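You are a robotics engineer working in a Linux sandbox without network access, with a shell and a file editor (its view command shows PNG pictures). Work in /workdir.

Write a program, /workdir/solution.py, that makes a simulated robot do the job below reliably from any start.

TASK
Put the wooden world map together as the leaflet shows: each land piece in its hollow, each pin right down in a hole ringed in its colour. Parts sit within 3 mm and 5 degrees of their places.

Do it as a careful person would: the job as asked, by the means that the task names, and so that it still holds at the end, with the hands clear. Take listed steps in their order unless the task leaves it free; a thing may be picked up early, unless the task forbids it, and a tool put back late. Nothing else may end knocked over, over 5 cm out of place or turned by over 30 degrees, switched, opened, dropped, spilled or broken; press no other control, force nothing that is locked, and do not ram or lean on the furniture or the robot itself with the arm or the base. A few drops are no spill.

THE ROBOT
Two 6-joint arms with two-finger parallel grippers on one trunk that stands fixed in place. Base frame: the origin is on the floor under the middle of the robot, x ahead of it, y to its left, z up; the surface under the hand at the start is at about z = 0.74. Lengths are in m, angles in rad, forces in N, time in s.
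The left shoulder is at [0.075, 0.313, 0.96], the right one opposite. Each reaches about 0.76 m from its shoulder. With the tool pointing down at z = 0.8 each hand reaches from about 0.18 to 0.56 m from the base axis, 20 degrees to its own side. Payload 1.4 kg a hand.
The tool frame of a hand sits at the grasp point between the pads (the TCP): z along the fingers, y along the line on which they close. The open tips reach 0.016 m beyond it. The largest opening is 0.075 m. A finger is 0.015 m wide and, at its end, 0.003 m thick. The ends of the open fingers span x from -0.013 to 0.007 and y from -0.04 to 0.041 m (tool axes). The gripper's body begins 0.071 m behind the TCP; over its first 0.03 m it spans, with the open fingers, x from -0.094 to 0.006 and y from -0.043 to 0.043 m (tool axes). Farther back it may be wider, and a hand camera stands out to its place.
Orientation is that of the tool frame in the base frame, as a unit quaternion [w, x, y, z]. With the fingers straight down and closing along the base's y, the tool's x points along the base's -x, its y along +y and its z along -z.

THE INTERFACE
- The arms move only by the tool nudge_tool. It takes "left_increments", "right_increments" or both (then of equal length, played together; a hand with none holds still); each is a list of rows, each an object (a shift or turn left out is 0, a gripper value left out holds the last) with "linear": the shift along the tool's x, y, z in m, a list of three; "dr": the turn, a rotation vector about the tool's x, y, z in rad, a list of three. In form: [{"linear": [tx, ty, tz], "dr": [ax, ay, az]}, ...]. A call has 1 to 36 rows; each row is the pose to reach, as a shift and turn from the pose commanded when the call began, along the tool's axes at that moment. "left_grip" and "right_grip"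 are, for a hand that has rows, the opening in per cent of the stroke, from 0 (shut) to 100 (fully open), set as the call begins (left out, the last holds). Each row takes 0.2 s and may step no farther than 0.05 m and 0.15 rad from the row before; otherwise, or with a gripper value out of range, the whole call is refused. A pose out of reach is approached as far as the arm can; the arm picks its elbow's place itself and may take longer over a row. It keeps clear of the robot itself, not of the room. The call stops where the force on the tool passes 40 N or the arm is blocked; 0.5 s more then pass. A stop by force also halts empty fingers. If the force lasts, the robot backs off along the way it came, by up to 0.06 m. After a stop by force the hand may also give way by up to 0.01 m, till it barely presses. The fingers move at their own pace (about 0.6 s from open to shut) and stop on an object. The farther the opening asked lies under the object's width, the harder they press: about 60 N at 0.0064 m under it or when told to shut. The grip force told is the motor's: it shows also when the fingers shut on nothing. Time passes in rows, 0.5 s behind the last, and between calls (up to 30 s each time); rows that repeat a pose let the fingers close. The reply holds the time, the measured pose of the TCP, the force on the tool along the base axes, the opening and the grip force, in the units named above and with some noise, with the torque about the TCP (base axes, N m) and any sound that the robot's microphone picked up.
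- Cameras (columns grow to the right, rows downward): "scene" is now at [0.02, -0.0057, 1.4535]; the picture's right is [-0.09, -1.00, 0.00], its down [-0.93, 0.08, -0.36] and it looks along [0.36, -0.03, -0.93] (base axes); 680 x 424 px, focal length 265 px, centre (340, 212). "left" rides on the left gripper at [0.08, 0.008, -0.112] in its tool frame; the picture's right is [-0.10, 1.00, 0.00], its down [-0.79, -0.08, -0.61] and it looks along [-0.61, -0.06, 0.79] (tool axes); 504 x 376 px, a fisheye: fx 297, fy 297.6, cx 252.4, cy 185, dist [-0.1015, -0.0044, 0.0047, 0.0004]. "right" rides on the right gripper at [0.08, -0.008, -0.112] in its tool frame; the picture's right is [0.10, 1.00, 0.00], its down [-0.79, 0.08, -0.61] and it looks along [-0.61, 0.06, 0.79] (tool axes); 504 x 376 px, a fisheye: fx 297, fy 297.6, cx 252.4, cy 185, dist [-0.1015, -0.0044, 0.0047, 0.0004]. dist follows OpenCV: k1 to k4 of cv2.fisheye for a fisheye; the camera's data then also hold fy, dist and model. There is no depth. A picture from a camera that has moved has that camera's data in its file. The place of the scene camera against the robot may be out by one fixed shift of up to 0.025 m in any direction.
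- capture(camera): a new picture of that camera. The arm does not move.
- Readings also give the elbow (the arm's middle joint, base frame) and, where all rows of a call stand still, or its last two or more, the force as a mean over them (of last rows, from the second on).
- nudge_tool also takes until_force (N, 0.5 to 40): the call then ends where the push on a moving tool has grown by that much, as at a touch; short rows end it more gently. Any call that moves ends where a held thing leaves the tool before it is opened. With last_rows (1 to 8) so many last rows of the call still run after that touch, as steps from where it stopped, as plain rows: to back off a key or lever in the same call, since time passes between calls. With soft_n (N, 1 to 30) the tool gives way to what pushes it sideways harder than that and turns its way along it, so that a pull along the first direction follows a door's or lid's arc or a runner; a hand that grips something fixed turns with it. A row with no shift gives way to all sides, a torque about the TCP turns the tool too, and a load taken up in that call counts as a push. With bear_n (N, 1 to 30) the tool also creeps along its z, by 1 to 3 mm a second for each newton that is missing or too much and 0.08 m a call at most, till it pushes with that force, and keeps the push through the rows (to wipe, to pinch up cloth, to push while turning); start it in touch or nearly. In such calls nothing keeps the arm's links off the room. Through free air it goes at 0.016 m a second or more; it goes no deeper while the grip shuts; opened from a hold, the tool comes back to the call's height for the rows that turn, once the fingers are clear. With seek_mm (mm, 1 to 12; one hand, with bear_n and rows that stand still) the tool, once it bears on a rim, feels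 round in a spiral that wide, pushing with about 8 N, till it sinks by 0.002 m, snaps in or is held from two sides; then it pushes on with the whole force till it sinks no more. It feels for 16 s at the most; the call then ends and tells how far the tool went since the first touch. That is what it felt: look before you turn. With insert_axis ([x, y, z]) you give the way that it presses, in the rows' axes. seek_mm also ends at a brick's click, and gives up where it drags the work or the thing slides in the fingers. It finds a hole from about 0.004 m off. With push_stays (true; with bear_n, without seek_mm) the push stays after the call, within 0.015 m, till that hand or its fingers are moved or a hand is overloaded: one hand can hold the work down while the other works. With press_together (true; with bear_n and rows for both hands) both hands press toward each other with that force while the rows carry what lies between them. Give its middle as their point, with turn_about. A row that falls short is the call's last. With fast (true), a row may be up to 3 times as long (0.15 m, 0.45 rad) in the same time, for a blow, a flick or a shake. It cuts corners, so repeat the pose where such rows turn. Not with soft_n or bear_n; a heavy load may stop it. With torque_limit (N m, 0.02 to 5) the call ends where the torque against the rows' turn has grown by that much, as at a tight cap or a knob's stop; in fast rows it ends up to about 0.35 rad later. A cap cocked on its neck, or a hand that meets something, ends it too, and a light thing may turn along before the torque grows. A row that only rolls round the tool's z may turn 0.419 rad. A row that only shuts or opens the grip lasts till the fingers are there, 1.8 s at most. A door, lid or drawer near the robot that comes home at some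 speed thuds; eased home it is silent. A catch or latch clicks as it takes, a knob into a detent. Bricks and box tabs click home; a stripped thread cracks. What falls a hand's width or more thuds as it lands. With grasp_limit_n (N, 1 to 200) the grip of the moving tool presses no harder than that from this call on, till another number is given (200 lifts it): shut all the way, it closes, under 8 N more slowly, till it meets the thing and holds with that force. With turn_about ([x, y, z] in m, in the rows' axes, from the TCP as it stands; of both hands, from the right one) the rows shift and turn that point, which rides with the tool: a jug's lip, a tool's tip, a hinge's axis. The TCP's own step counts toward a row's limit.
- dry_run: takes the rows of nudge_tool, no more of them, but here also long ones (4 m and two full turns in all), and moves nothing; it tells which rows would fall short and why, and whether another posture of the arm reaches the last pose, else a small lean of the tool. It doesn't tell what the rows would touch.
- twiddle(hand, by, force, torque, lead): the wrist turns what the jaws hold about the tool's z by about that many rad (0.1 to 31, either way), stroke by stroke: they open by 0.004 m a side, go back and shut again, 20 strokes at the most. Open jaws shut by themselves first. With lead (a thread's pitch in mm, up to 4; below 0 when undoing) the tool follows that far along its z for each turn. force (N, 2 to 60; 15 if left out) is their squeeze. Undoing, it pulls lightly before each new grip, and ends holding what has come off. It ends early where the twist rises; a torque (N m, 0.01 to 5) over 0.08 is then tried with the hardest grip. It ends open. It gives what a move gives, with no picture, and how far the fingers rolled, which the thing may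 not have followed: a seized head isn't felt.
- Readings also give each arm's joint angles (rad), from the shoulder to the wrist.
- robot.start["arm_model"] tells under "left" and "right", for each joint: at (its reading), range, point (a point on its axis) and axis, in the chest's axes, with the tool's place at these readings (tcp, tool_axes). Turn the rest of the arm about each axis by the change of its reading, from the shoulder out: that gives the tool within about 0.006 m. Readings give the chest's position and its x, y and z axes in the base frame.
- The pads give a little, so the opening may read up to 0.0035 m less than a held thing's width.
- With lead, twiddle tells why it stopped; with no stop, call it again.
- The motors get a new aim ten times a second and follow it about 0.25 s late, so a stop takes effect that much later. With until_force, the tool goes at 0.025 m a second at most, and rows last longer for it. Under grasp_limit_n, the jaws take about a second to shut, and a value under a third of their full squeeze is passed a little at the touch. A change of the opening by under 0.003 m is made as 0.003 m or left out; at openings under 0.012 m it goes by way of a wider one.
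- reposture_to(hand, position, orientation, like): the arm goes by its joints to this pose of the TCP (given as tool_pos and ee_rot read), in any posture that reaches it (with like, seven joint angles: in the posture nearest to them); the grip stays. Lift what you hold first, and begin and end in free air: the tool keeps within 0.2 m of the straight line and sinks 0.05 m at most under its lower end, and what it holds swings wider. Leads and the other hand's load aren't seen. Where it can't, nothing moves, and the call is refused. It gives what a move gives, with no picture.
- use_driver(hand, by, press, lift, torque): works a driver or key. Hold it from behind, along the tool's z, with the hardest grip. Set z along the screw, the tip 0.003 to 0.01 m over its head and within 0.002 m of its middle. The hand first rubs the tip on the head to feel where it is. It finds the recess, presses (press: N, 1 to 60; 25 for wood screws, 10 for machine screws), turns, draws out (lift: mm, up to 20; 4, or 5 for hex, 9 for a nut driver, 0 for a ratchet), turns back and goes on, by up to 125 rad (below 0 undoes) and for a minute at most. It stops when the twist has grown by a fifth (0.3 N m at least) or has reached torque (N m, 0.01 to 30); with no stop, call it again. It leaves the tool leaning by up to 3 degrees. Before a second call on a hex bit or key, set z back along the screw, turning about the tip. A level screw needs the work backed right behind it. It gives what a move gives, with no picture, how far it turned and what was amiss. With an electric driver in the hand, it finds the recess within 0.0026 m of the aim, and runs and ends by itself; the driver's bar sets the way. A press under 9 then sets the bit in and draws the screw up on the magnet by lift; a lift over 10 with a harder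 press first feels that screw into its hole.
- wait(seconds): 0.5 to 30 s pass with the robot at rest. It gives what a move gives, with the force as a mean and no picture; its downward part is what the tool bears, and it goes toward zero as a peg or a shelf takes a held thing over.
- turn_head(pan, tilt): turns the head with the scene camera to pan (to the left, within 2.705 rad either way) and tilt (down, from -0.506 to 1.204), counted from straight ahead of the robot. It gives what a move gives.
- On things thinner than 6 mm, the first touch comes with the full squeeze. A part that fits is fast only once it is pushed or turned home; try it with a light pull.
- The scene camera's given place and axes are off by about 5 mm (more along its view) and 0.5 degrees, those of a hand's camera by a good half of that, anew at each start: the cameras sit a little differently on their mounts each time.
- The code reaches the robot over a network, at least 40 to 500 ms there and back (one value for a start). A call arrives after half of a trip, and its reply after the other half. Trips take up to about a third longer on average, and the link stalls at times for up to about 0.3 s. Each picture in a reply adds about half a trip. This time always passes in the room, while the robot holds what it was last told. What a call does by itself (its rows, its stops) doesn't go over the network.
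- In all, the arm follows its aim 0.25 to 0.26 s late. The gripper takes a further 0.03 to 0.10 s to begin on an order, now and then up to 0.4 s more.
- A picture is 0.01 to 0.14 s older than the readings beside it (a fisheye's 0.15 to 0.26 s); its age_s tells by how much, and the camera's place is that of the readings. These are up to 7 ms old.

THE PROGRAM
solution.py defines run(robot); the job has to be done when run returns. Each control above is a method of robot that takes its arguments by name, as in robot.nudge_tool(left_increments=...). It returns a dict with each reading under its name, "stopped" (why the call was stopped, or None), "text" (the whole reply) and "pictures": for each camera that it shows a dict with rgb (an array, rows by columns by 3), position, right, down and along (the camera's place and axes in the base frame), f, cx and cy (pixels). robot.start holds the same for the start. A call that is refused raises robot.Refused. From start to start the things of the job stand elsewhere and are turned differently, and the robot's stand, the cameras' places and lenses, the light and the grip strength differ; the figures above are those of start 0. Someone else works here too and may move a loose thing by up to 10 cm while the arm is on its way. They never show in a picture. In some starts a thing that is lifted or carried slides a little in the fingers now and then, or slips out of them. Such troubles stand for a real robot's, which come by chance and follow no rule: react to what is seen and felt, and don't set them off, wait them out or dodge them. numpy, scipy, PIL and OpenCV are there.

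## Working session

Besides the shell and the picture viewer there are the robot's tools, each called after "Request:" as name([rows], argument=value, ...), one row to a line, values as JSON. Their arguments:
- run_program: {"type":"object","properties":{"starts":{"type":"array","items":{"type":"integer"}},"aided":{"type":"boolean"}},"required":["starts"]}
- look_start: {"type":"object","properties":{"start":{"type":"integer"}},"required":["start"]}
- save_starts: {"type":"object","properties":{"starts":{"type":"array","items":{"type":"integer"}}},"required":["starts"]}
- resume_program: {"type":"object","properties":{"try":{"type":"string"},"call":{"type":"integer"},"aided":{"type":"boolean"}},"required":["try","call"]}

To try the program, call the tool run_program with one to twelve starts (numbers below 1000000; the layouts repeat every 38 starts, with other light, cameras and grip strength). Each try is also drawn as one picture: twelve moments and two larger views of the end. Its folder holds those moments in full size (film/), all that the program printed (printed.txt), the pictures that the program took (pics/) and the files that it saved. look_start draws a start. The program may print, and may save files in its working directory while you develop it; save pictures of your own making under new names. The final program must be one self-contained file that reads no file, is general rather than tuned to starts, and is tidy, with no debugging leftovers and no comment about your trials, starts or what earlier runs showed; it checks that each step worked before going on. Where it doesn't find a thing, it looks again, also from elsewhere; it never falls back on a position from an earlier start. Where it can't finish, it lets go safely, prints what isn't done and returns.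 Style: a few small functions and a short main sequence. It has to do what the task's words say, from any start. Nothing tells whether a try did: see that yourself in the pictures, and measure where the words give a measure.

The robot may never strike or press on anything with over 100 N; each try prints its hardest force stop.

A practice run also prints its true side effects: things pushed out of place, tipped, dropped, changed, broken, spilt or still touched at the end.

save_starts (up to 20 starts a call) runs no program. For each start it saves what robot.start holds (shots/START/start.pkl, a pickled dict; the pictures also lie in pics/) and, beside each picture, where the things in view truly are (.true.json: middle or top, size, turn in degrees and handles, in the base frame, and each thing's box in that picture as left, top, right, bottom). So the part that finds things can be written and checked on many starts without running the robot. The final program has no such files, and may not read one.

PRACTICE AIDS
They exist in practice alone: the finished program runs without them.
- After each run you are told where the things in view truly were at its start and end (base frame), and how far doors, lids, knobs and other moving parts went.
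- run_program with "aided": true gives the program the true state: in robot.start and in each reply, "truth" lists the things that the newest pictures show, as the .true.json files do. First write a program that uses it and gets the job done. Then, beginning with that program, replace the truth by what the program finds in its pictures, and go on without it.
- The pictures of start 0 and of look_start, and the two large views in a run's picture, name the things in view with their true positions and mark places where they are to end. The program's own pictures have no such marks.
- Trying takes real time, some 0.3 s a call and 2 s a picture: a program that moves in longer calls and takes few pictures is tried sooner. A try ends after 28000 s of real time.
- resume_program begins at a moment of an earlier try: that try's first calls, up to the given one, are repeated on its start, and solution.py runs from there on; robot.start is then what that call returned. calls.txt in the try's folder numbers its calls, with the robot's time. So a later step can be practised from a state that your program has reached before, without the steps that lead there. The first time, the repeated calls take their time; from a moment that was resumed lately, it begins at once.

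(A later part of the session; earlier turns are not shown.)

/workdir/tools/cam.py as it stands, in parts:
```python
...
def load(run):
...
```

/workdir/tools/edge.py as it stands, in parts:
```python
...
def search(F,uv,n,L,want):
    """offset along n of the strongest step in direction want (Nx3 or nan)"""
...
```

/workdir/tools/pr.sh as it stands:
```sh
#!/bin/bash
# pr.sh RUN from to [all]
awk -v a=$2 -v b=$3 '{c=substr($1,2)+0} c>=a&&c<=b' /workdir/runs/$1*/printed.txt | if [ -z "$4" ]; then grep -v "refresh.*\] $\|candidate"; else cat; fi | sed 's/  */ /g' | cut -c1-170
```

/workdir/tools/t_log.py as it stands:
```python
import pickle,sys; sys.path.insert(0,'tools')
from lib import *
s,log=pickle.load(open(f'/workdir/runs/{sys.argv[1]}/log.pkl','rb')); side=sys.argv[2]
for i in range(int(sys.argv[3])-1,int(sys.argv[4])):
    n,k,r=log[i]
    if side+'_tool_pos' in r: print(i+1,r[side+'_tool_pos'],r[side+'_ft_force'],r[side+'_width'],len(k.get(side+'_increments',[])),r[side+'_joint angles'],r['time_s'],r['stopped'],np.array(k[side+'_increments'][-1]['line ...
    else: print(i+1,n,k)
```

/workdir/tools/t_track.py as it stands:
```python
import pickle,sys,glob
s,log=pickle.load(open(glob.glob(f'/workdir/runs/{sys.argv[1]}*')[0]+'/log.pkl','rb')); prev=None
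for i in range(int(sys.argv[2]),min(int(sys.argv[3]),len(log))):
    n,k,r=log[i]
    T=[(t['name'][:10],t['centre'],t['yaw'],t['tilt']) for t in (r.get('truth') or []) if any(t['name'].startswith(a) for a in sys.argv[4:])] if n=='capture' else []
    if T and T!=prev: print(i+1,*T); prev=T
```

View /workdir/v/m.png

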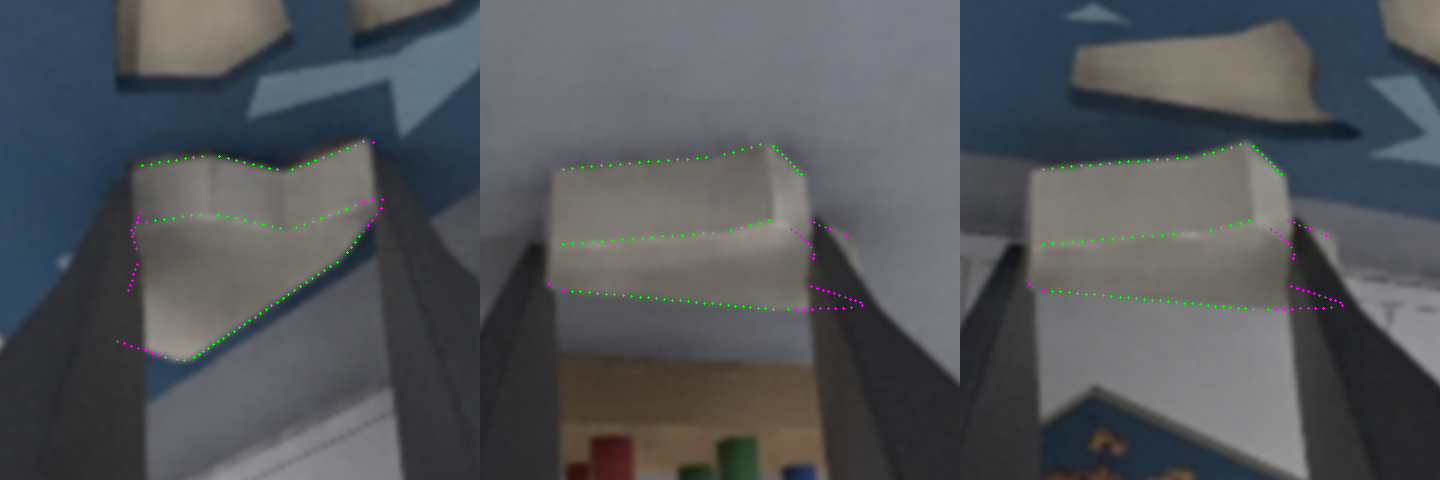

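```bash
cd /workdir && cat > tools/t_ins.py <<'E'
import sys,re,glob,pickle
import numpy as np
N=int(sys.argv[1])
for d in sorted(sum([glob.glob('/workdir/runs/'+a+'*') for a in sys.argv[2:]],[])):
    s,log=pickle.load(open(d+'/log.pkl','rb')); cur=None; G=[]
    for l in open(d+'/printed.txt'):
        m=re.search(r'\[(\d+) .*plan (.*) (left|right) to (\w+).*\[(.*)\].*hold (\d+) lean ([\d.]+)',l)
        if m: cur=[m,[],'']; G.append(cur)
        if 'width' in l and cur: cur[2]+=l.split('width')[1].rstrip()
        if 'SETBACK' in l and cur and cur[1]: cur[2]+=' !'+l.split('SETBACK')[1][-22:-1]
        if 'INSERT' in l and cur:
            c=int(re.search(r'\[(\d+) ',l)[1]); o=[np.array(x.split(),float) for x in re.findall(r'\[([-\d. e+]*?)\]',l.split('INSERT')[1])[:2]]
            cur[1].append('%.1f,%.1f/%.1f'%tuple(o[0])+('y%.0f'%o[1][2] if len(o)>1 and abs(o[1][2])>12 else '')+'P'*('pushed' in l)); J=log[c-2][2].get(cur[0][3]+'_joint angles'); cur.append(J)
    for m,I,t,*J in G:
        if len(I)>=N or '!' in t: print(d[-3:],m[1],m[2],m[3][0],m[4],'h'+m[6],m[7],t,'el %.2f'%J[-1][3],'\n    ',*I)
E
python tools/t_ins.py 5 031
```

```text
350 468 blue pin l hole h0 0.01  12.0 10.9 el 1.14 
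     1.4,0.7/16.4 -1.1,-0.9/11.0 -1.0,-1.5/11.4 0.2,-2.4/11.4 -0.4,1.0/7.9y-15 -0.3,1.4/-0.6P
362 59 Greenland l hollow h135 0.00  43.7 42.6 el 0.87 
     -0.7,-0.6/10.3 1.4,-0.8/4.7 -2.8,1.3/4.6 2.3,-1.1/4.6 -0.0,-0.1/-0.4
362 132 Australia r hollow h147 0.45  49.0 47.4 !lia doesn't sit right el 2.41 
     0.6,0.1/8.0 1.7,1.2/2.0 -0.6,-0.2/2.4
362 236 Africa r hollow h90 0.01  14.0 13.8 el 1.18 
     1.6,-0.8/8.2 -1.1,-1.6/5.0 1.2,2.7/5.2 -2.2,-0.8/5.2 0.2,0.9/4.6 -2.3,-1.1/5.2 0.4,1.0/5.3 -0.4,-0.5/5.2 -0.3,-0.5/4.7 3.3,2.6/5.4 0.2,-0.2/5.5 -1.3,-1.8/5.3 -0.4,0.8/0.4
362 338 green pin l hole h2 0.30  12.0 11.1 el 0.94 
     -1.9,1.4/16.8 -0.1,-1.8/12.3 -1.5,-2.7/12.4 0.3,-1.9/12.4 0.0,1.0/9.0 -0.1,0.8/-0.4P
362 493 yellow pin l hole h9 0.70  12.0 9.9 el 2.07 
     1.0,0.4/20.7 3.1,-1.0/11.6 -0.7,-1.3/11.5 -2.2,-1.3/11.4 -1.5,0.1/12.4 -3.0,1.9/8.8 -3.5,2.3/1.0P
363 237 Asia r hollow h27 0.01  14.0 14.0 el 1.95 
     -0.6,-1.5/6.6 2.2,-0.0/4.7 0.1,1.4/4.6 0.8,-0.2/4.7 -0.9,-0.3/-0.2
365 65 Greenland l hollow h74 0.30  42.9 39.5 !'t go into its hollow el 0.32 
     -0.9,4.3/7.9 -2.4,3.9/4.6 -2.3,2.8/5.0 -6.2,3.0/5.2 -6.7,3.1/5.2 -8.3,3.9/5.4 -8.3,4.2/5.3 -7.6,3.8/5.2 -6.7,3.5/5.2 -7.6,5.3/5.4 -7.0,5.0/5.5 -6.7,4.8/5.5 -7.2,5.2/5.5 -6.1,4.5/5.4 -6.2,4.7/5.3
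365 195 North America l hollow h144 0.01  14.0 13.7 !ustralia to its place !ustralia to its place !ustralia to its place !ustralia to its place !ustralia to its place el 0.74 
     -1.7,2.6/8.4 0.4,0.3/6.0 0.9,-0.2/5.9 -0.9,-0.7/1.2
369 174 North America l hollow h306 0.01  14.0 13.4 el 1.07 
     -0.8,-0.7/9.2 -1.1,0.0/2.4 1.0,-1.2/6.7 -0.7,0.2/4.7y16 -0.1,0.2/1.6
369 204 Australia r hollow h127 0.15  50.1 48.4 !lia doesn't sit right el 2.37 
     0.9,0.1/8.0 0.5,0.1/1.7y15
369 789 red pin l hole h0 0.01  12.0 10.6 el 1.05 
     -2.8,-3.1/18.1 -1.4,-3.0/11.4 -0.4,-0.3/8.7 0.2,-0.2/8.6P -0.8,0.4/7.6y-22 -0.7,0.4/-0.4P
369 859 North America r hollow h126 0.00  14.0 13.7 el 1.15 
     1.5,0.2/9.0 0.4,-0.8/5.0 0.2,-0.6/5.3 -1.0,-1.7/4.6 2.1,1.4/4.8 -3.1,-2.0/5.1 1.9,2.1/4.6 -0.3,-0.7/2.3
373 184 Africa r hollow h90 0.01  14.0 13.8 el 1.38 
     -1.5,-1.1/6.0 2.1,0.7/5.0 -0.1,-0.6/4.9 0.7,0.1/5.1 0.6,-0.2/5.3 -2.8,-1.7/5.3 1.8,1.4/5.3 -2.1,-2.0/5.4 0.5,0.1/5.4 2.5,1.4/5.4 -1.1,-0.1/0.4
374 128 Australia r hollow h126 0.00  50.1 48.6 el 1.95 
     1.4,0.7/7.7 -0.3,-0.4/2.9 1.1,-0.2/3.5 0.6,-0.7/3.8 -0.3,-0.3/3.1 -0.8,-0.0/3.1 1.8,-0.0/4.5 0.1,-0.0/0.3y-14
374 456 blue pin l hole h0 0.00  12.0 10.8 el 0.88 
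     -2.4,0.1/18.8 0.7,-1.5/11.8 -0.2,-0.5/11.7 0.1,-0.8/11.1 0.5,0.2/11.1 -0.4,2.1/7.4 0.5,0.6/-1.0P
375 140 Australia r hollow h211 0.60  31.4 28.8 !'t go into its hollow el 2.63 
     0.5,-0.1/7.5 2.1,2.2/1.7y15 3.2,0.8/3.1 3.1,2.4/2.6 1.1,-0.2/3.6 -0.8,-0.1/4.4 1.9,-0.7/5.2 -1.8,-0.5/4.8 2.0,0.1/5.3 -0.2,0.1/5.4 0.1,1.2/5.3y17 0.9,0.8/5.0 -0.3,-0.4/5.2 -1.4,-0.2/5.3 -0.6,-0.5/5.1y15
375 193 Australia r hollow h117 0.00  49.8 48.3 el 1.76 
     -1.6,-0.1/7.6 0.9,1.0/4.3 1.2,1.2/4.4 0.6,0.0/4.3 -0.1,-0.7/-0.5
377 144 Australia r hollow h250 0.20  40.2 39.8 el 2.57 
     0.8,-0.8/8.8 1.5,-0.6/4.3y16 -1.5,0.7/3.9 0.4,-0.5/4.0 0.8,0.5/3.8 -0.6,-0.3/1.4
378 208 Africa r hollow h99 0.01  14.0 13.4 el 1.14 
     2.0,-1.1/7.8 -1.3,-2.8/4.7 0.8,2.2/4.7 -1.7,0.5/4.5 1.4,1.9/5.0 -1.7,-1.2/4.3 1.5,0.6/4.6 -1.5,-1.2/4.5 -1.3,-1.1/4.3 2.5,1.0/4.8 -0.3,1.1/0.1
378 251 Asia r hollow h108 0.02  14.0 13.8 el 1.22 
     0.8,-1.1/7.3 1.1,-0.3/4.0 -0.8,-1.1/3.7 -1.0,0.8/3.7 -0.3,0.7/-0.6
379 127 Australia r hollow h9 0.01  41.4 40.5 el 2.61 
     0.6,-0.4/8.2 0.4,-1.4/4.5 0.9,-0.5/4.3 0.8,1.9/6.6 -0.7,1.4/8.3y-12 0.7,-2.8/8.4y16 0.2,-3.8/4.2 -0.2,1.4/0.7
```

```bash
cd /workdir && grep "BRING\|plan\|SETBACK\|CHECK North\|survey\|CHECK Aus" runs/031_start369/printed.txt | sed 's/  */ /g; s/leeway 0.0//' | cut -c1-105 | grep -v "BRING.*pin"
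```

```text
 [4 p3 t12] survey [('board', [0.375, -0.172]), ('leafl', [0.626, -0.115]), ('pin h', [0.491, 0.186]), ('
 [43 p20 t111] survey [('board', [0.358, -0.159]), ('leafl', [0.611, -0.103]), ('pin h', [0.474, 0.196]),
 [48 p22 t130] survey [('board', [0.358, -0.159]), ('leafl', [0.611, -0.103]), ('pin h', [0.474, 0.196]),
 [55 p25 t154] survey [('board', [0.358, -0.159]), ('leafl', [0.611, -0.106]), ('pin h', [0.474, 0.196]),
 [62 p28 t178] survey [('board', [0.358, -0.159]), ('leafl', [0.611, -0.103]), ('pin h', [0.474, 0.196]),
 [101 p44 t283] survey [('board', [0.358, -0.159]), ('leafl', [0.611, -0.103]), ('pin h', [0.474, 0.196])
 [108 p47 t307] survey [('board', [0.358, -0.159]), ('leafl', [0.611, -0.106]), ('pin h', [0.474, 0.196])
 [115 p50 t332] survey [('board', [0.358, -0.159]), ('leafl', [0.611, -0.103]), ('pin h', [0.474, 0.196])
 [117 p51 t343] BRING Greenland hollow cpu 41
 [119 p52 t346] plan Greenland right to hollow [ 0.43 -0.09] cost 1.06 hold 138 lean 0.45 
 [141 p59 t394] BRING South America hollow cpu 42
 [144 p60 t406] plan South America left to hollow [ 0.3 -0.09] cost 0.93 hold 250 lean 0.20 
 [170 p68 t463] BRING North America hollow cpu 43
 [174 p69 t477] plan North America left to hollow [ 0.38 -0.02] cost 0.23 hold 306 lean 0.01 
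 [202 p79 t539] CHECK North America [ 0.29 -0.34 -0.53] app 0.6 top -0.3 T[0.389, -0.018] [0.754, 0.786] 
 [202 p79 t539] BRING Australia hollow cpu 44
 [204 p80 t544] plan Australia right to hollow [ 0.31 -0.31] cost 0.52 hold 127 lean 0.15 
 [224 p87 t578] CHECK Australia [ 0.87 -1.09 2.31] app 1.9 top 4.4 T[0.322, -0.315] [0.753, 0.774] t8
 [226 p88 t585] CHECK Australia [0.55 1.56 2.33] app 1.6 top 4.2 T[0.322, -0.315] [0.753, 0.774] t8
 [230 p90 t594] CHECK Australia [ 1. -0.56 1.96] app 1.9 top 4.4 T[0.322, -0.315] [0.753, 0.774] t8
 [232 p91 t600] CHECK Australia [0.66 1.24 2.14] app 1.6 top 4.3 T[0.322, -0.315] [0.753, 0.774] t8
 [234 p92 t606] CHECK Australia [ 0.17 -0.34 2.12] app 1.7 top 4.3 T[0.322, -0.315] [0.753, 0.774] t8
 [234 p92 t606] SETBACK the Australia doesn't sit right
 [240 p94 t618] plan Australia right to hollow [ 0.32 -0.32] cost 0.38 hold 117 lean 0.15 
 [260 p101 t652] CHECK Australia [-0.06 -1.18 0.28] app 0.8 top 0.0 T[0.322, -0.315] [0.754, 0.768] t0
 [260 p101 t652] BRING Europe hollow cpu 46
 [262 p102 t657] plan Europe right to spot on the table [ 0.42 -0.58] cost 3.35 hold 256 lean 0.60 
 [282 p107 t689] plan Europe right to hollow [ 0.42 -0.18] cost 0.39 hold 198 lean 0.00 
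 [292 p110 t706] SETBACK the right arm stopped: stopped in row 8 (right hand): the held thing left the to
 [297 p111 t713] plan Europe right to hollow [ 0.42 -0.18] cost 1.03 hold 137 lean 0.09 
 [319 p119 t753] BRING Africa hollow cpu 49
 [321 p120 t757] plan Africa right to hollow [ 0.34 -0.17] cost 0.04 hold 90 lean 0.01 
 [332 p123 t771] SETBACK the right arm stopped: stopped in row 8 (right hand): the held thing left the to
 [337 p124 t779] plan Africa right to hollow [ 0.34 -0.17] cost 0.17 hold 126 lean 0.00 
 [357 p131 t815] BRING Asia hollow cpu 50
 [359 p132 t821] plan Asia right to hollow [ 0.41 -0.27] cost 0.08 hold 72 lean 0.01 
 [383 p141 t863] plan blue pin left to hole in pin holder [0.47 0.15] cost 2.61 hold 0 lean 0.01 
 [408 p149 t909] plan blue pin right to hole in Australia [ 0.32 -0.32] cost 1.36 hold 4 lean 0.60 
 [438 p156 t965] plan blue pin right to hole in Australia [ 0.32 -0.32] cost 0.42 hold 6 lean 0.20 
 [448 p158 t987] plan green pin left to hole in pin holder [0.46 0.14] cost 2.47 hold 0 lean 0.01 
 [477 p166 t1038] plan green pin right to hole in Asia [ 0.4 -0.28] cost 1.23 hold 4 lean 0.60 
 [503 p173 t1095] plan green pin right to hole in Asia [ 0.39 -0.28] cost 0.41 hold 6 lean 0.20 
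 [517 p176 t1129] plan yellow pin left to spot on the table [0.33 0.19] cost 5.81 hold 12 lean 0.00 
 [542 p180 t1178] plan yellow pin right to hole in Asia [ 0.39 -0.24] cost 4.05 hold 17 lean 0.78 
 [569 p186 t1244] plan yellow pin right to hole in Asia [ 0.38 -0.24] cost 0.42 hold 6 lean 0.20 
 [582 p189 t1279] plan yellow pin left to spot on the table [0.31 0.23] cost 8.04 hold 36 lean 0.30 
 [607 p193 t1324] plan yellow pin left to hole in pin holder [0.5 0.14] cost 4.06 hold 9 lean 0.70 
 [635 p200 t1376] plan yellow pin left to hole in Africa [ 0.32 -0.19] cost 0.92 hold 3 lean 0.45 
 [662 p208 t1429] plan yellow pin right to hole in Africa [ 0.31 -0.19] cost 0.41 hold 6 lean 0.20 
 [674 p210 t1464] plan red pin left to hole in Europe [ 0.42 -0.19] cost 1.22 hold 4 lean 0.60 
 [701 p218 t1529] plan red pin right to hole in Europe [ 0.42 -0.19] cost 0.46 hold 0 lean 0.15 
 [713 p220 t1565] plan green pin left to hole in South America [ 0.31 -0.09] cost 0.09 hold 0 lean 0.01 
 [740 p228 t1621] plan green pin right to hole in South America [ 0.31 -0.09] cost 0.42 hold 6 lean 0.20 
 [752 p230 t1656] plan blue pin left to hole in North America [ 0.38 -0.05] cost 0.13 hold 0 lean 0.01 
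 [777 p237 t1707] plan blue pin right to hole in North America [ 0.38 -0.05] cost 0.47 hold 0 lean 0.16 
 [789 p239 t1742] plan red pin left to hole in North America [ 0.38 -0.02] cost 0.03 hold 0 lean 0.01 
 [823 p249 t1811] plan red pin right to hole in North America [ 0.37 -0.02] cost 0.48 hold 0 lean 0.16 
 [837 p254 t1848] CHECK North America [-6.12 -5.04 3.9 ] app 3.9 top 0.3 T[0.38, -0.023] [0.759, 0.791] t
 [839 p255 t1850] CHECK North America [-6.22 -5.12 3.94] app 3.9 top 0.5 T[0.38, -0.023] [0.759, 0.791] t
 [845 p258 t1862] CHECK North America [-6.37 -5.28 4.11] app 4.1 top 0.4 T[0.38, -0.023] [0.759, 0.791] t
 [849 p260 t1872] CHECK North America [-6.9 -5. 4.48] app 8.0 top 2.3 T[0.38, -0.023] [0.759, 0.791] t0
 [851 p261 t1878] CHECK Australia [-0.2 -0.81 0.16] app 0.5 top 0.0 T[0.324, -0.316] [0.754, 0.768] t0
 [857 p264 t1891] BRING North America hollow cpu 67
 [859 p265 t1895] plan North America right to hollow [ 0.38 -0.02] cost 0.06 hold 126 lean 0.00 
 [891 p278 t1953] CHECK North America [ 0.62 0.06 -0.76] app 0.5 top -0.2 T[0.388, -0.018] [0.754, 0.786]
 [899 p281 t1969] CHECK North America [ 0.62 0.07 -0.8 ] app 0.5 top -0.4 T[0.388, -0.018] [0.754, 0.786]
 [901 p282 t1973] CHECK Australia [-0.2 -0.97 0.56] app 0.5 top 0.2 T[0.324, -0.316] [0.754, 0.768] t0
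```

```bash
cd /workdir && tools/pr.sh 031_start369 803 836 all | grep -v "refresh board\|refresh red" | cut -c1-140; python tools/t_track.py 031_start369 803 836 north; python tools/t_log.py 031_start369 left 805 823 | grep -v "capture\|dry" | sed 's/  */ /g; s/\[[-0-9., ]*\] [0-9.]* None//' | cut -c1-120
```

```text
 [804 p244 t1773] refresh North America 1.00 [-0.19 -0.03 0.06 -0.06 0.02 1.09] 
 [804 p244 t1773] INSERT red pin [-2.75 -3.13 18.05] [-4.88 -4.19 -6.38] [-0.6 0.4 0.2] T[0.38, -0.02] [0.774, 0.805] t1
 [806 p245 t1777] refresh North America 0.99 [-0.08 -0. 0.02 0.93 0.07 1.11] 
 [806 p245 t1777] INSERT red pin [-1.44 -3.01 11.41] [ -7.34 3.39 -11.57] [-0.5 1. 6.8] T[0.382, -0.02] [0.768, 0.798] t0
 [809 p246 t1784] refresh North America 0.98 [-0.26 0.01 -0.17 -0.44 -0.05 -1.37] 
 [809 p246 t1784] INSERT red pin [-0.37 -0.28 8.74] [ -1.2 0.95 -11.82] [-0.7 -0.2 4.4] T[0.383, -0.017] [0.765, 0.795] t0
 [811 p246 t1789] PUSHED 1 [ 7.3 46.03 10.51 -31.38 -8.15 -2.76] [-2. 1.3 8.1] 17
 [813 p247 t1791] refresh North America 1.00 [-0.16 -0.08 0.09 -0.83 0.61 1.16] 
 [813 p247 t1791] INSERT red pin [ 0.17 -0.18 8.55] pushed T[0.383, -0.017] [0.765, 0.795] t1
 [816 p248 t1798] refresh North America 0.90 [-0.28 -0.87 3.01 11.97 -7.23 12.47] 
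 [816 p248 t1798] INSERT red pin [-0.85 0.38 7.63] [ 13.23 0.11 -21.74] [ 1.7 -1.2 7.2] T[0.381, -0.016] [0.767, 0.797] t1
 [818 p248 t1803] PUSHED 1 [ 6.39 31.59 12.13 -26.81 -4.68 0. ] [-0.7 1.3 1.9] 17
 [820 p249 t1804] refresh North America 0.96 [ 1.9 -1.67 1.56 -9.42 6.93 -2.25] 
 [820 p249 t1804] INSERT red pin [-0.66 0.42 -0.38] pushed T[0.38, -0.019] [0.762, 0.792] t0
 [823 p249 t1811] plan red pin right to hole in North America [ 0.37 -0.02] cost 0.48 hold 0 lean 0.16 leeway 0.0
 [827 p250 t1829] refresh North America 0.19 [ -0.55 0.49 -0.01 -0.36 -2.45 -10.79] UNSEEN
 [829 p251 t1832] refresh North America 1.00 [ 2.61 -3.82 -0.43 1.27 -0.03 -0.92] 
 [829 p251 t1832] CHECK red pin [ 0.2 0.14 -0.74] proud 0.2 T[0.377, -0.022] [0.761, 0.791] t0
 [833 p252 t1839] refresh Greenland 1.00 [ 0.08 0.04 -0.44 5.24 -4.29 8.74] 
 [833 p252 t1839] CHECK Greenland [ 0.03 -0.04 -0.42] app 0.3 top -0.1 T[0.439, -0.091] [0.754, 0.768] t0
 [833 p252 t1839] refresh Greenland 0.99 [ 0.05 -0.37 -0.13 -5.21 3.8 3.59] 
 [833 p252 t1839] pins []
 [835 p253 t1843] refresh South America 1.00 [-0.69 -0.03 -1.09 1.32 0.31 -4.1 ] 
 [835 p253 t1843] CHECK South America [-0.09 0.67 -1.08] app 0.6 top -0.5 T[0.304, -0.091] [0.754, 0.768] t0
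 [835 p253 t1843] refresh South America 1.00 [ 0.62 0.09 -0.54 -0.8 -1.73 1.02] 
 [835 p253 t1843] refresh South America 1.00 [ 0.08 0.03 -0.46 0.48 -2.04 0.03] 
 [835 p253 t1843] refresh green pin 1.00 [-0.02 0.12 -1.04 0.42 0.36 -0.01] 
 [835 p253 t1843] CHECK green pin [-0.02 0.12 -1.04] proud 0.1 T[0.317, -0.089] [0.756, 0.786] t0
 [835 p253 t1843] pins ['green']
804 ('north amer', [0.387, -0.019, 0.77], -84.0, 0)
809 ('north amer', [0.387, -0.018, 0.77], -84.0, 0)
816 ('north amer', [0.385, -0.018, 0.775], -83.0, 0)
820 ('north amer', [0.383, -0.02, 0.776], -83.0, 0)
827 ('north amer', [0.38, -0.023, 0.775], -83.0, 0)
805 [0.3761, -0.0222, 0.804] [-0.5, 1.0, 6.8] 0.0106 16  [ 3.72 4.76 25.9 ] []
807 [0.3721, -0.0218, 0.8117] [0.1, -0.2, -1.2] 0.0106 12  [ -3.89 -6.1 -31.27] []
808 [0.3767, -0.0197, 0.8014] [-0.7, -0.2, 4.4] 0.0106 16  [ 5.37 8.52 30.88] []
811 [0.3754, -0.0214, 0.8009] [-2.0, 1.3, 8.1] 0.0106 17  [ 0.06 -4.88 5.6 ] []
812 [0.3749, -0.0213, 0.8027] [3.1, -1.9, 0.3] 0.0106 5  [ -3.6 -2.96 -22.93] []
814 [0.3727, -0.021, 0.8115] [-0.7, 1.0, -0.7] 0.0106 10  [ 0.03 -0.69 -15.06] []
815 [0.3759, -0.0194, 0.8032] [1.7, -1.2, 7.2] 0.0106 16  [ 3.31 7.27 32.45] []
818 [0.3742, -0.0207, 0.7978] [-0.7, 1.3, 1.9] 0.0106 17  [ 1.33 -4.3 2.66] []
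819 [0.3721, -0.0228, 0.799] [-1.7, 1.6, 0.1] 0.0106 4  [ -2.6 -2.8 -16.93] []
821 [0.3694, -0.0257, 0.799] [-0.5, 0.2, 0.0] 0.0106 2  [ 0.08 -3.01 -1.1 ] []
822 [0.3687, -0.025, 0.7976] [0.6, -0.8, -0.6] 0.0237 4  [-0. -0. 0.] []
823 [0.3651, -0.0252, 0.8487] [0.2, -0.1, 0.1] 0.0237 14  [ 0.34 -5.59 -53.48] []
```

```bash
cd /workdir && tools/pr.sh 031_start369 43 118 all | grep -v "survey" | cut -c1-120 | head -40; python tools/t_track.py 031_start369 40 118 yellow | head -5; tools/pr.sh 031_start369 579 583 all | cut -c1-120
```

```text
 [45 p21 t121] candidate pin holder level 0.740 score 0.84 share 0.98 gap -3.7 [478.94 202.99 736.6 ]
 [45 p21 t121] candidate pin holder level 0.740 score 0.80 share 0.98 gap -3.7 [478.94 202.99 736.61]
 [45 p21 t121] pins [None, None, 'red', 'red', 'green', 'green', 'blue', 'blue']
 [50 p23 t140] candidate pin holder level 0.740 score 0.83 share 0.97 gap -3.7 [478.68 202.96 736.68]
 [50 p23 t140] candidate pin holder level 0.740 score 0.79 share 0.97 gap -3.7 [478.68 202.96 736.68]
 [50 p23 t140] pins [None, None, 'red', 'red', 'green', 'green', 'blue', 'blue']
 [50 p23 t140] candidate yellow pin level 0.761 score 0.55 share 1.00 gap 16.8 [585.21 185.06 762.65]
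 [50 p23 t140] candidate yellow pin level 0.761 score 0.52 share 1.00 gap 18.7 [585.98 203.1 764.52]
 [50 p23 t140] candidate yellow pin level 0.761 score 0.49 share 1.00 gap 19.4 [584.51 203.55 765.31]
 [50 p23 t140] candidate yellow pin level 0.761 score 0.48 share 1.00 gap 14.0 [591.17 202.47 759.88]
 [50 p23 t140] candidate yellow pin level 0.761 score 0.45 share 1.00 gap 13.7 [589.32 184.93 759.59]
 [52 p24 t145] candidate pin holder level 0.740 score 0.82 share 0.95 gap -3.6 [479.98 202.14 736.46]
 [52 p24 t145] candidate pin holder level 0.740 score 0.76 share 0.97 gap -3.9 [480.04 202.16 736.35]
 [52 p24 t145] pins [None, None, 'red', 'red', 'green', 'green', 'blue', 'blue']
 [57 p26 t164] candidate pin holder level 0.740 score 0.84 share 0.98 gap -3.9 [479.1 203.23 736.53]
 [57 p26 t164] candidate pin holder level 0.740 score 0.80 share 0.98 gap -3.8 [479.1 203.23 736.52]
 [57 p26 t164] pins [None, None, 'red', 'red', 'green', 'green', 'blue', 'blue']
 [57 p26 t164] candidate yellow pin level 0.761 score 0.57 share 1.00 gap 18.0 [584.85 185.54 763.87]
 [57 p26 t164] candidate yellow pin level 0.761 score 0.55 share 1.00 gap 17.5 [587.59 203.36 763.38]
 [57 p26 t164] candidate yellow pin level 0.761 score 0.52 share 1.00 gap 19.1 [585.31 203.82 764.99]
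 [57 p26 t164] candidate yellow pin level 0.761 score 0.48 share 1.00 gap 20.0 [584.68 203.83 765.91]
 [57 p26 t164] candidate yellow pin level 0.761 score 0.48 share 1.00 gap 13.0 [590.79 185.11 758.88]
 [59 p27 t168] candidate pin holder level 0.740 score 0.81 share 0.96 gap -3.5 [480.09 202.24 736.56]
 [59 p27 t168] candidate pin holder level 0.740 score 0.75 share 0.96 gap -3.5 [480.09 202.24 736.56]
 [59 p27 t168] pins [None, None, 'red', 'red', 'green', 'green', 'blue', 'blue']
 [64 p29 t188] candidate pin holder level 0.740 score 0.83 share 0.97 gap -3.9 [478.68 203.17 736.5 ]
 [64 p29 t188] candidate pin holder level 0.740 score 0.79 share 0.97 gap -3.9 [478.69 203.17 736.5 ]
 [64 p29 t188] pins [None, None, 'red', 'red', 'green', 'green', 'blue', 'blue']
 [64 p29 t188] candidate yellow pin level 0.761 score 0.56 share 0.99 gap 17.1 [584.34 185.35 762.98]
 [64 p29 t188] candidate yellow pin level 0.761 score 0.54 share 1.00 gap 16.5 [587.99 203.02 762.38]
 [64 p29 t188] candidate yellow pin level 0.761 score 0.52 share 1.00 gap 20.5 [582.81 203.94 766.38]
 [64 p29 t188] candidate yellow pin level 0.761 score 0.48 share 0.99 gap 18.7 [582.54 185.56 764.62]
 [64 p29 t188] candidate yellow pin level 0.761 score 0.47 share 1.00 gap 19.6 [584.23 203.56 765.48]
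 [66 p30 t193] candidate pin holder level 0.740 score 0.82 share 0.96 gap -3.6 [479.83 202.26 736.51]
 [66 p30 t193] candidate pin holder level 0.740 score 0.76 share 0.96 gap -3.6 [479.83 202.26 736.51]
 [66 p30 t193] pins [None, None, 'red', 'red', 'green', 'green', 'blue', 'blue']
 [98 p43 t273] candidate yellow pin level 0.740 score 0.75 share 1.00 gap -2.7 [509.62 50.99 743.19]
 [98 p43 t273] candidate yellow pin level 0.740 score 0.74 share 1.00 gap -2.4 [521.41 64.5 743.47]
 [98 p43 t273] candidate yellow pin level 0.740 score 0.63 share 1.00 gap -4.4 [523.09 63.67 741.47]
 [98 p43 t273] candidate yellow pin level 0.740 score 0.61 share 0.99 gap -1.7 [508.76 51.39 744.17]
43 ('yellow map', [0.525, 0.059, 0.746], -42.0, 90) ('yellow map', [0.614, 0.183, 0.746], 173.0, 90)
80 ('yellow map', [0.614, 0.183, 0.746], 173.0, 90)
84 ('yellow map', [0.525, 0.059, 0.746], -42.0, 90) ('yellow map', [0.614, 0.183, 0.746], 173.0, 90)
95 ('yellow map', [0.525, 0.059, 0.746], -42.0, 90)
98 ('yellow map', [0.525, 0.059, 0.746], -42.0, 90) ('yellow map', [0.614, 0.183, 0.746], 173.0, 90)
 [579 p188 t1266] refresh board 0.98 [ 0.04 0.96 -0.4 3.08 4.04 -4.85] 
 [579 p188 t1266] refresh Asia 0.98 [-0.1 0.47 -0.22 0.92 -1.07 -2.45] 
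 [579 p188 t1266] refresh yellow pin 1.00 [ 0.14 0.01 -0.42 0.42 -0.61 0.01] 
 [579 p188 t1266] CHECK yellow pin [ 0.14 0.01 -0.42] proud 0.2 T[0.392, -0.241] [0.756, 0.786] t0
 [579 p188 t1266] BRING yellow pin hole in Africa cpu 58
 [582 p189 t1279] candidate yellow pin level 0.740 score 0.76 share 1.00 gap 2.7 [601.21 184.13 748.55]
 [582 p189 t1279] candidate yellow pin level 0.740 score 0.74 share 1.00 gap 2.6 [603.37 202.01 748.42]
 [582 p189 t1279] candidate yellow pin level 0.740 score 0.65 share 1.00 gap 0.0 [603.95 184. 745.88]
 [582 p189 t1279] candidate yellow pin level 0.740 score 0.64 share 1.00 gap 2.5 [603. 202.23 748.37]
 [582 p189 t1279] candidate yellow pin level 0.740 score 0.63 share 1.00 gap 4.0 [599.94 184.23 749.9 ]
 [582 p189 t1279] candidate yellow pin level 0.740 score 0.60 share 1.00 gap 1.7 [604.32 201.82 747.51]
 [582 p189 t1279] candidate yellow pin level 0.761 score 0.63 share 1.00 gap 11.5 [593.94 185.03 757.4 ]
 [582 p189 t1279] candidate yellow pin level 0.761 score 0.61 share 1.00 gap 11.3 [596.3 202.89 757.14]
 [582 p189 t1279] candidate yellow pin level 0.761 score 0.55 share 1.00 gap 8.8 [596.3 184.79 754.64]
 [582 p189 t1279] candidate yellow pin level 0.761 score 0.55 share 1.00 gap 11.6 [595.89 203.01 757.5 ]
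 [582 p189 t1279] candidate yellow pin level 0.761 score 0.54 share 1.00 gap 11.9 [595.72 203. 757.76]
 [582 p189 t1279] candidate yellow pin level 0.761 score 0.53 share 0.99 gap 12.4 [593.17 185.11 758.25]
 [582 p189 t1279] streaks [30.35 0.54]
 [582 p189 t1279] plan yellow pin left to spot on the table [0.31 0.23] cost 8.04 hold 36 lean 0.30 leeway 0.0
```

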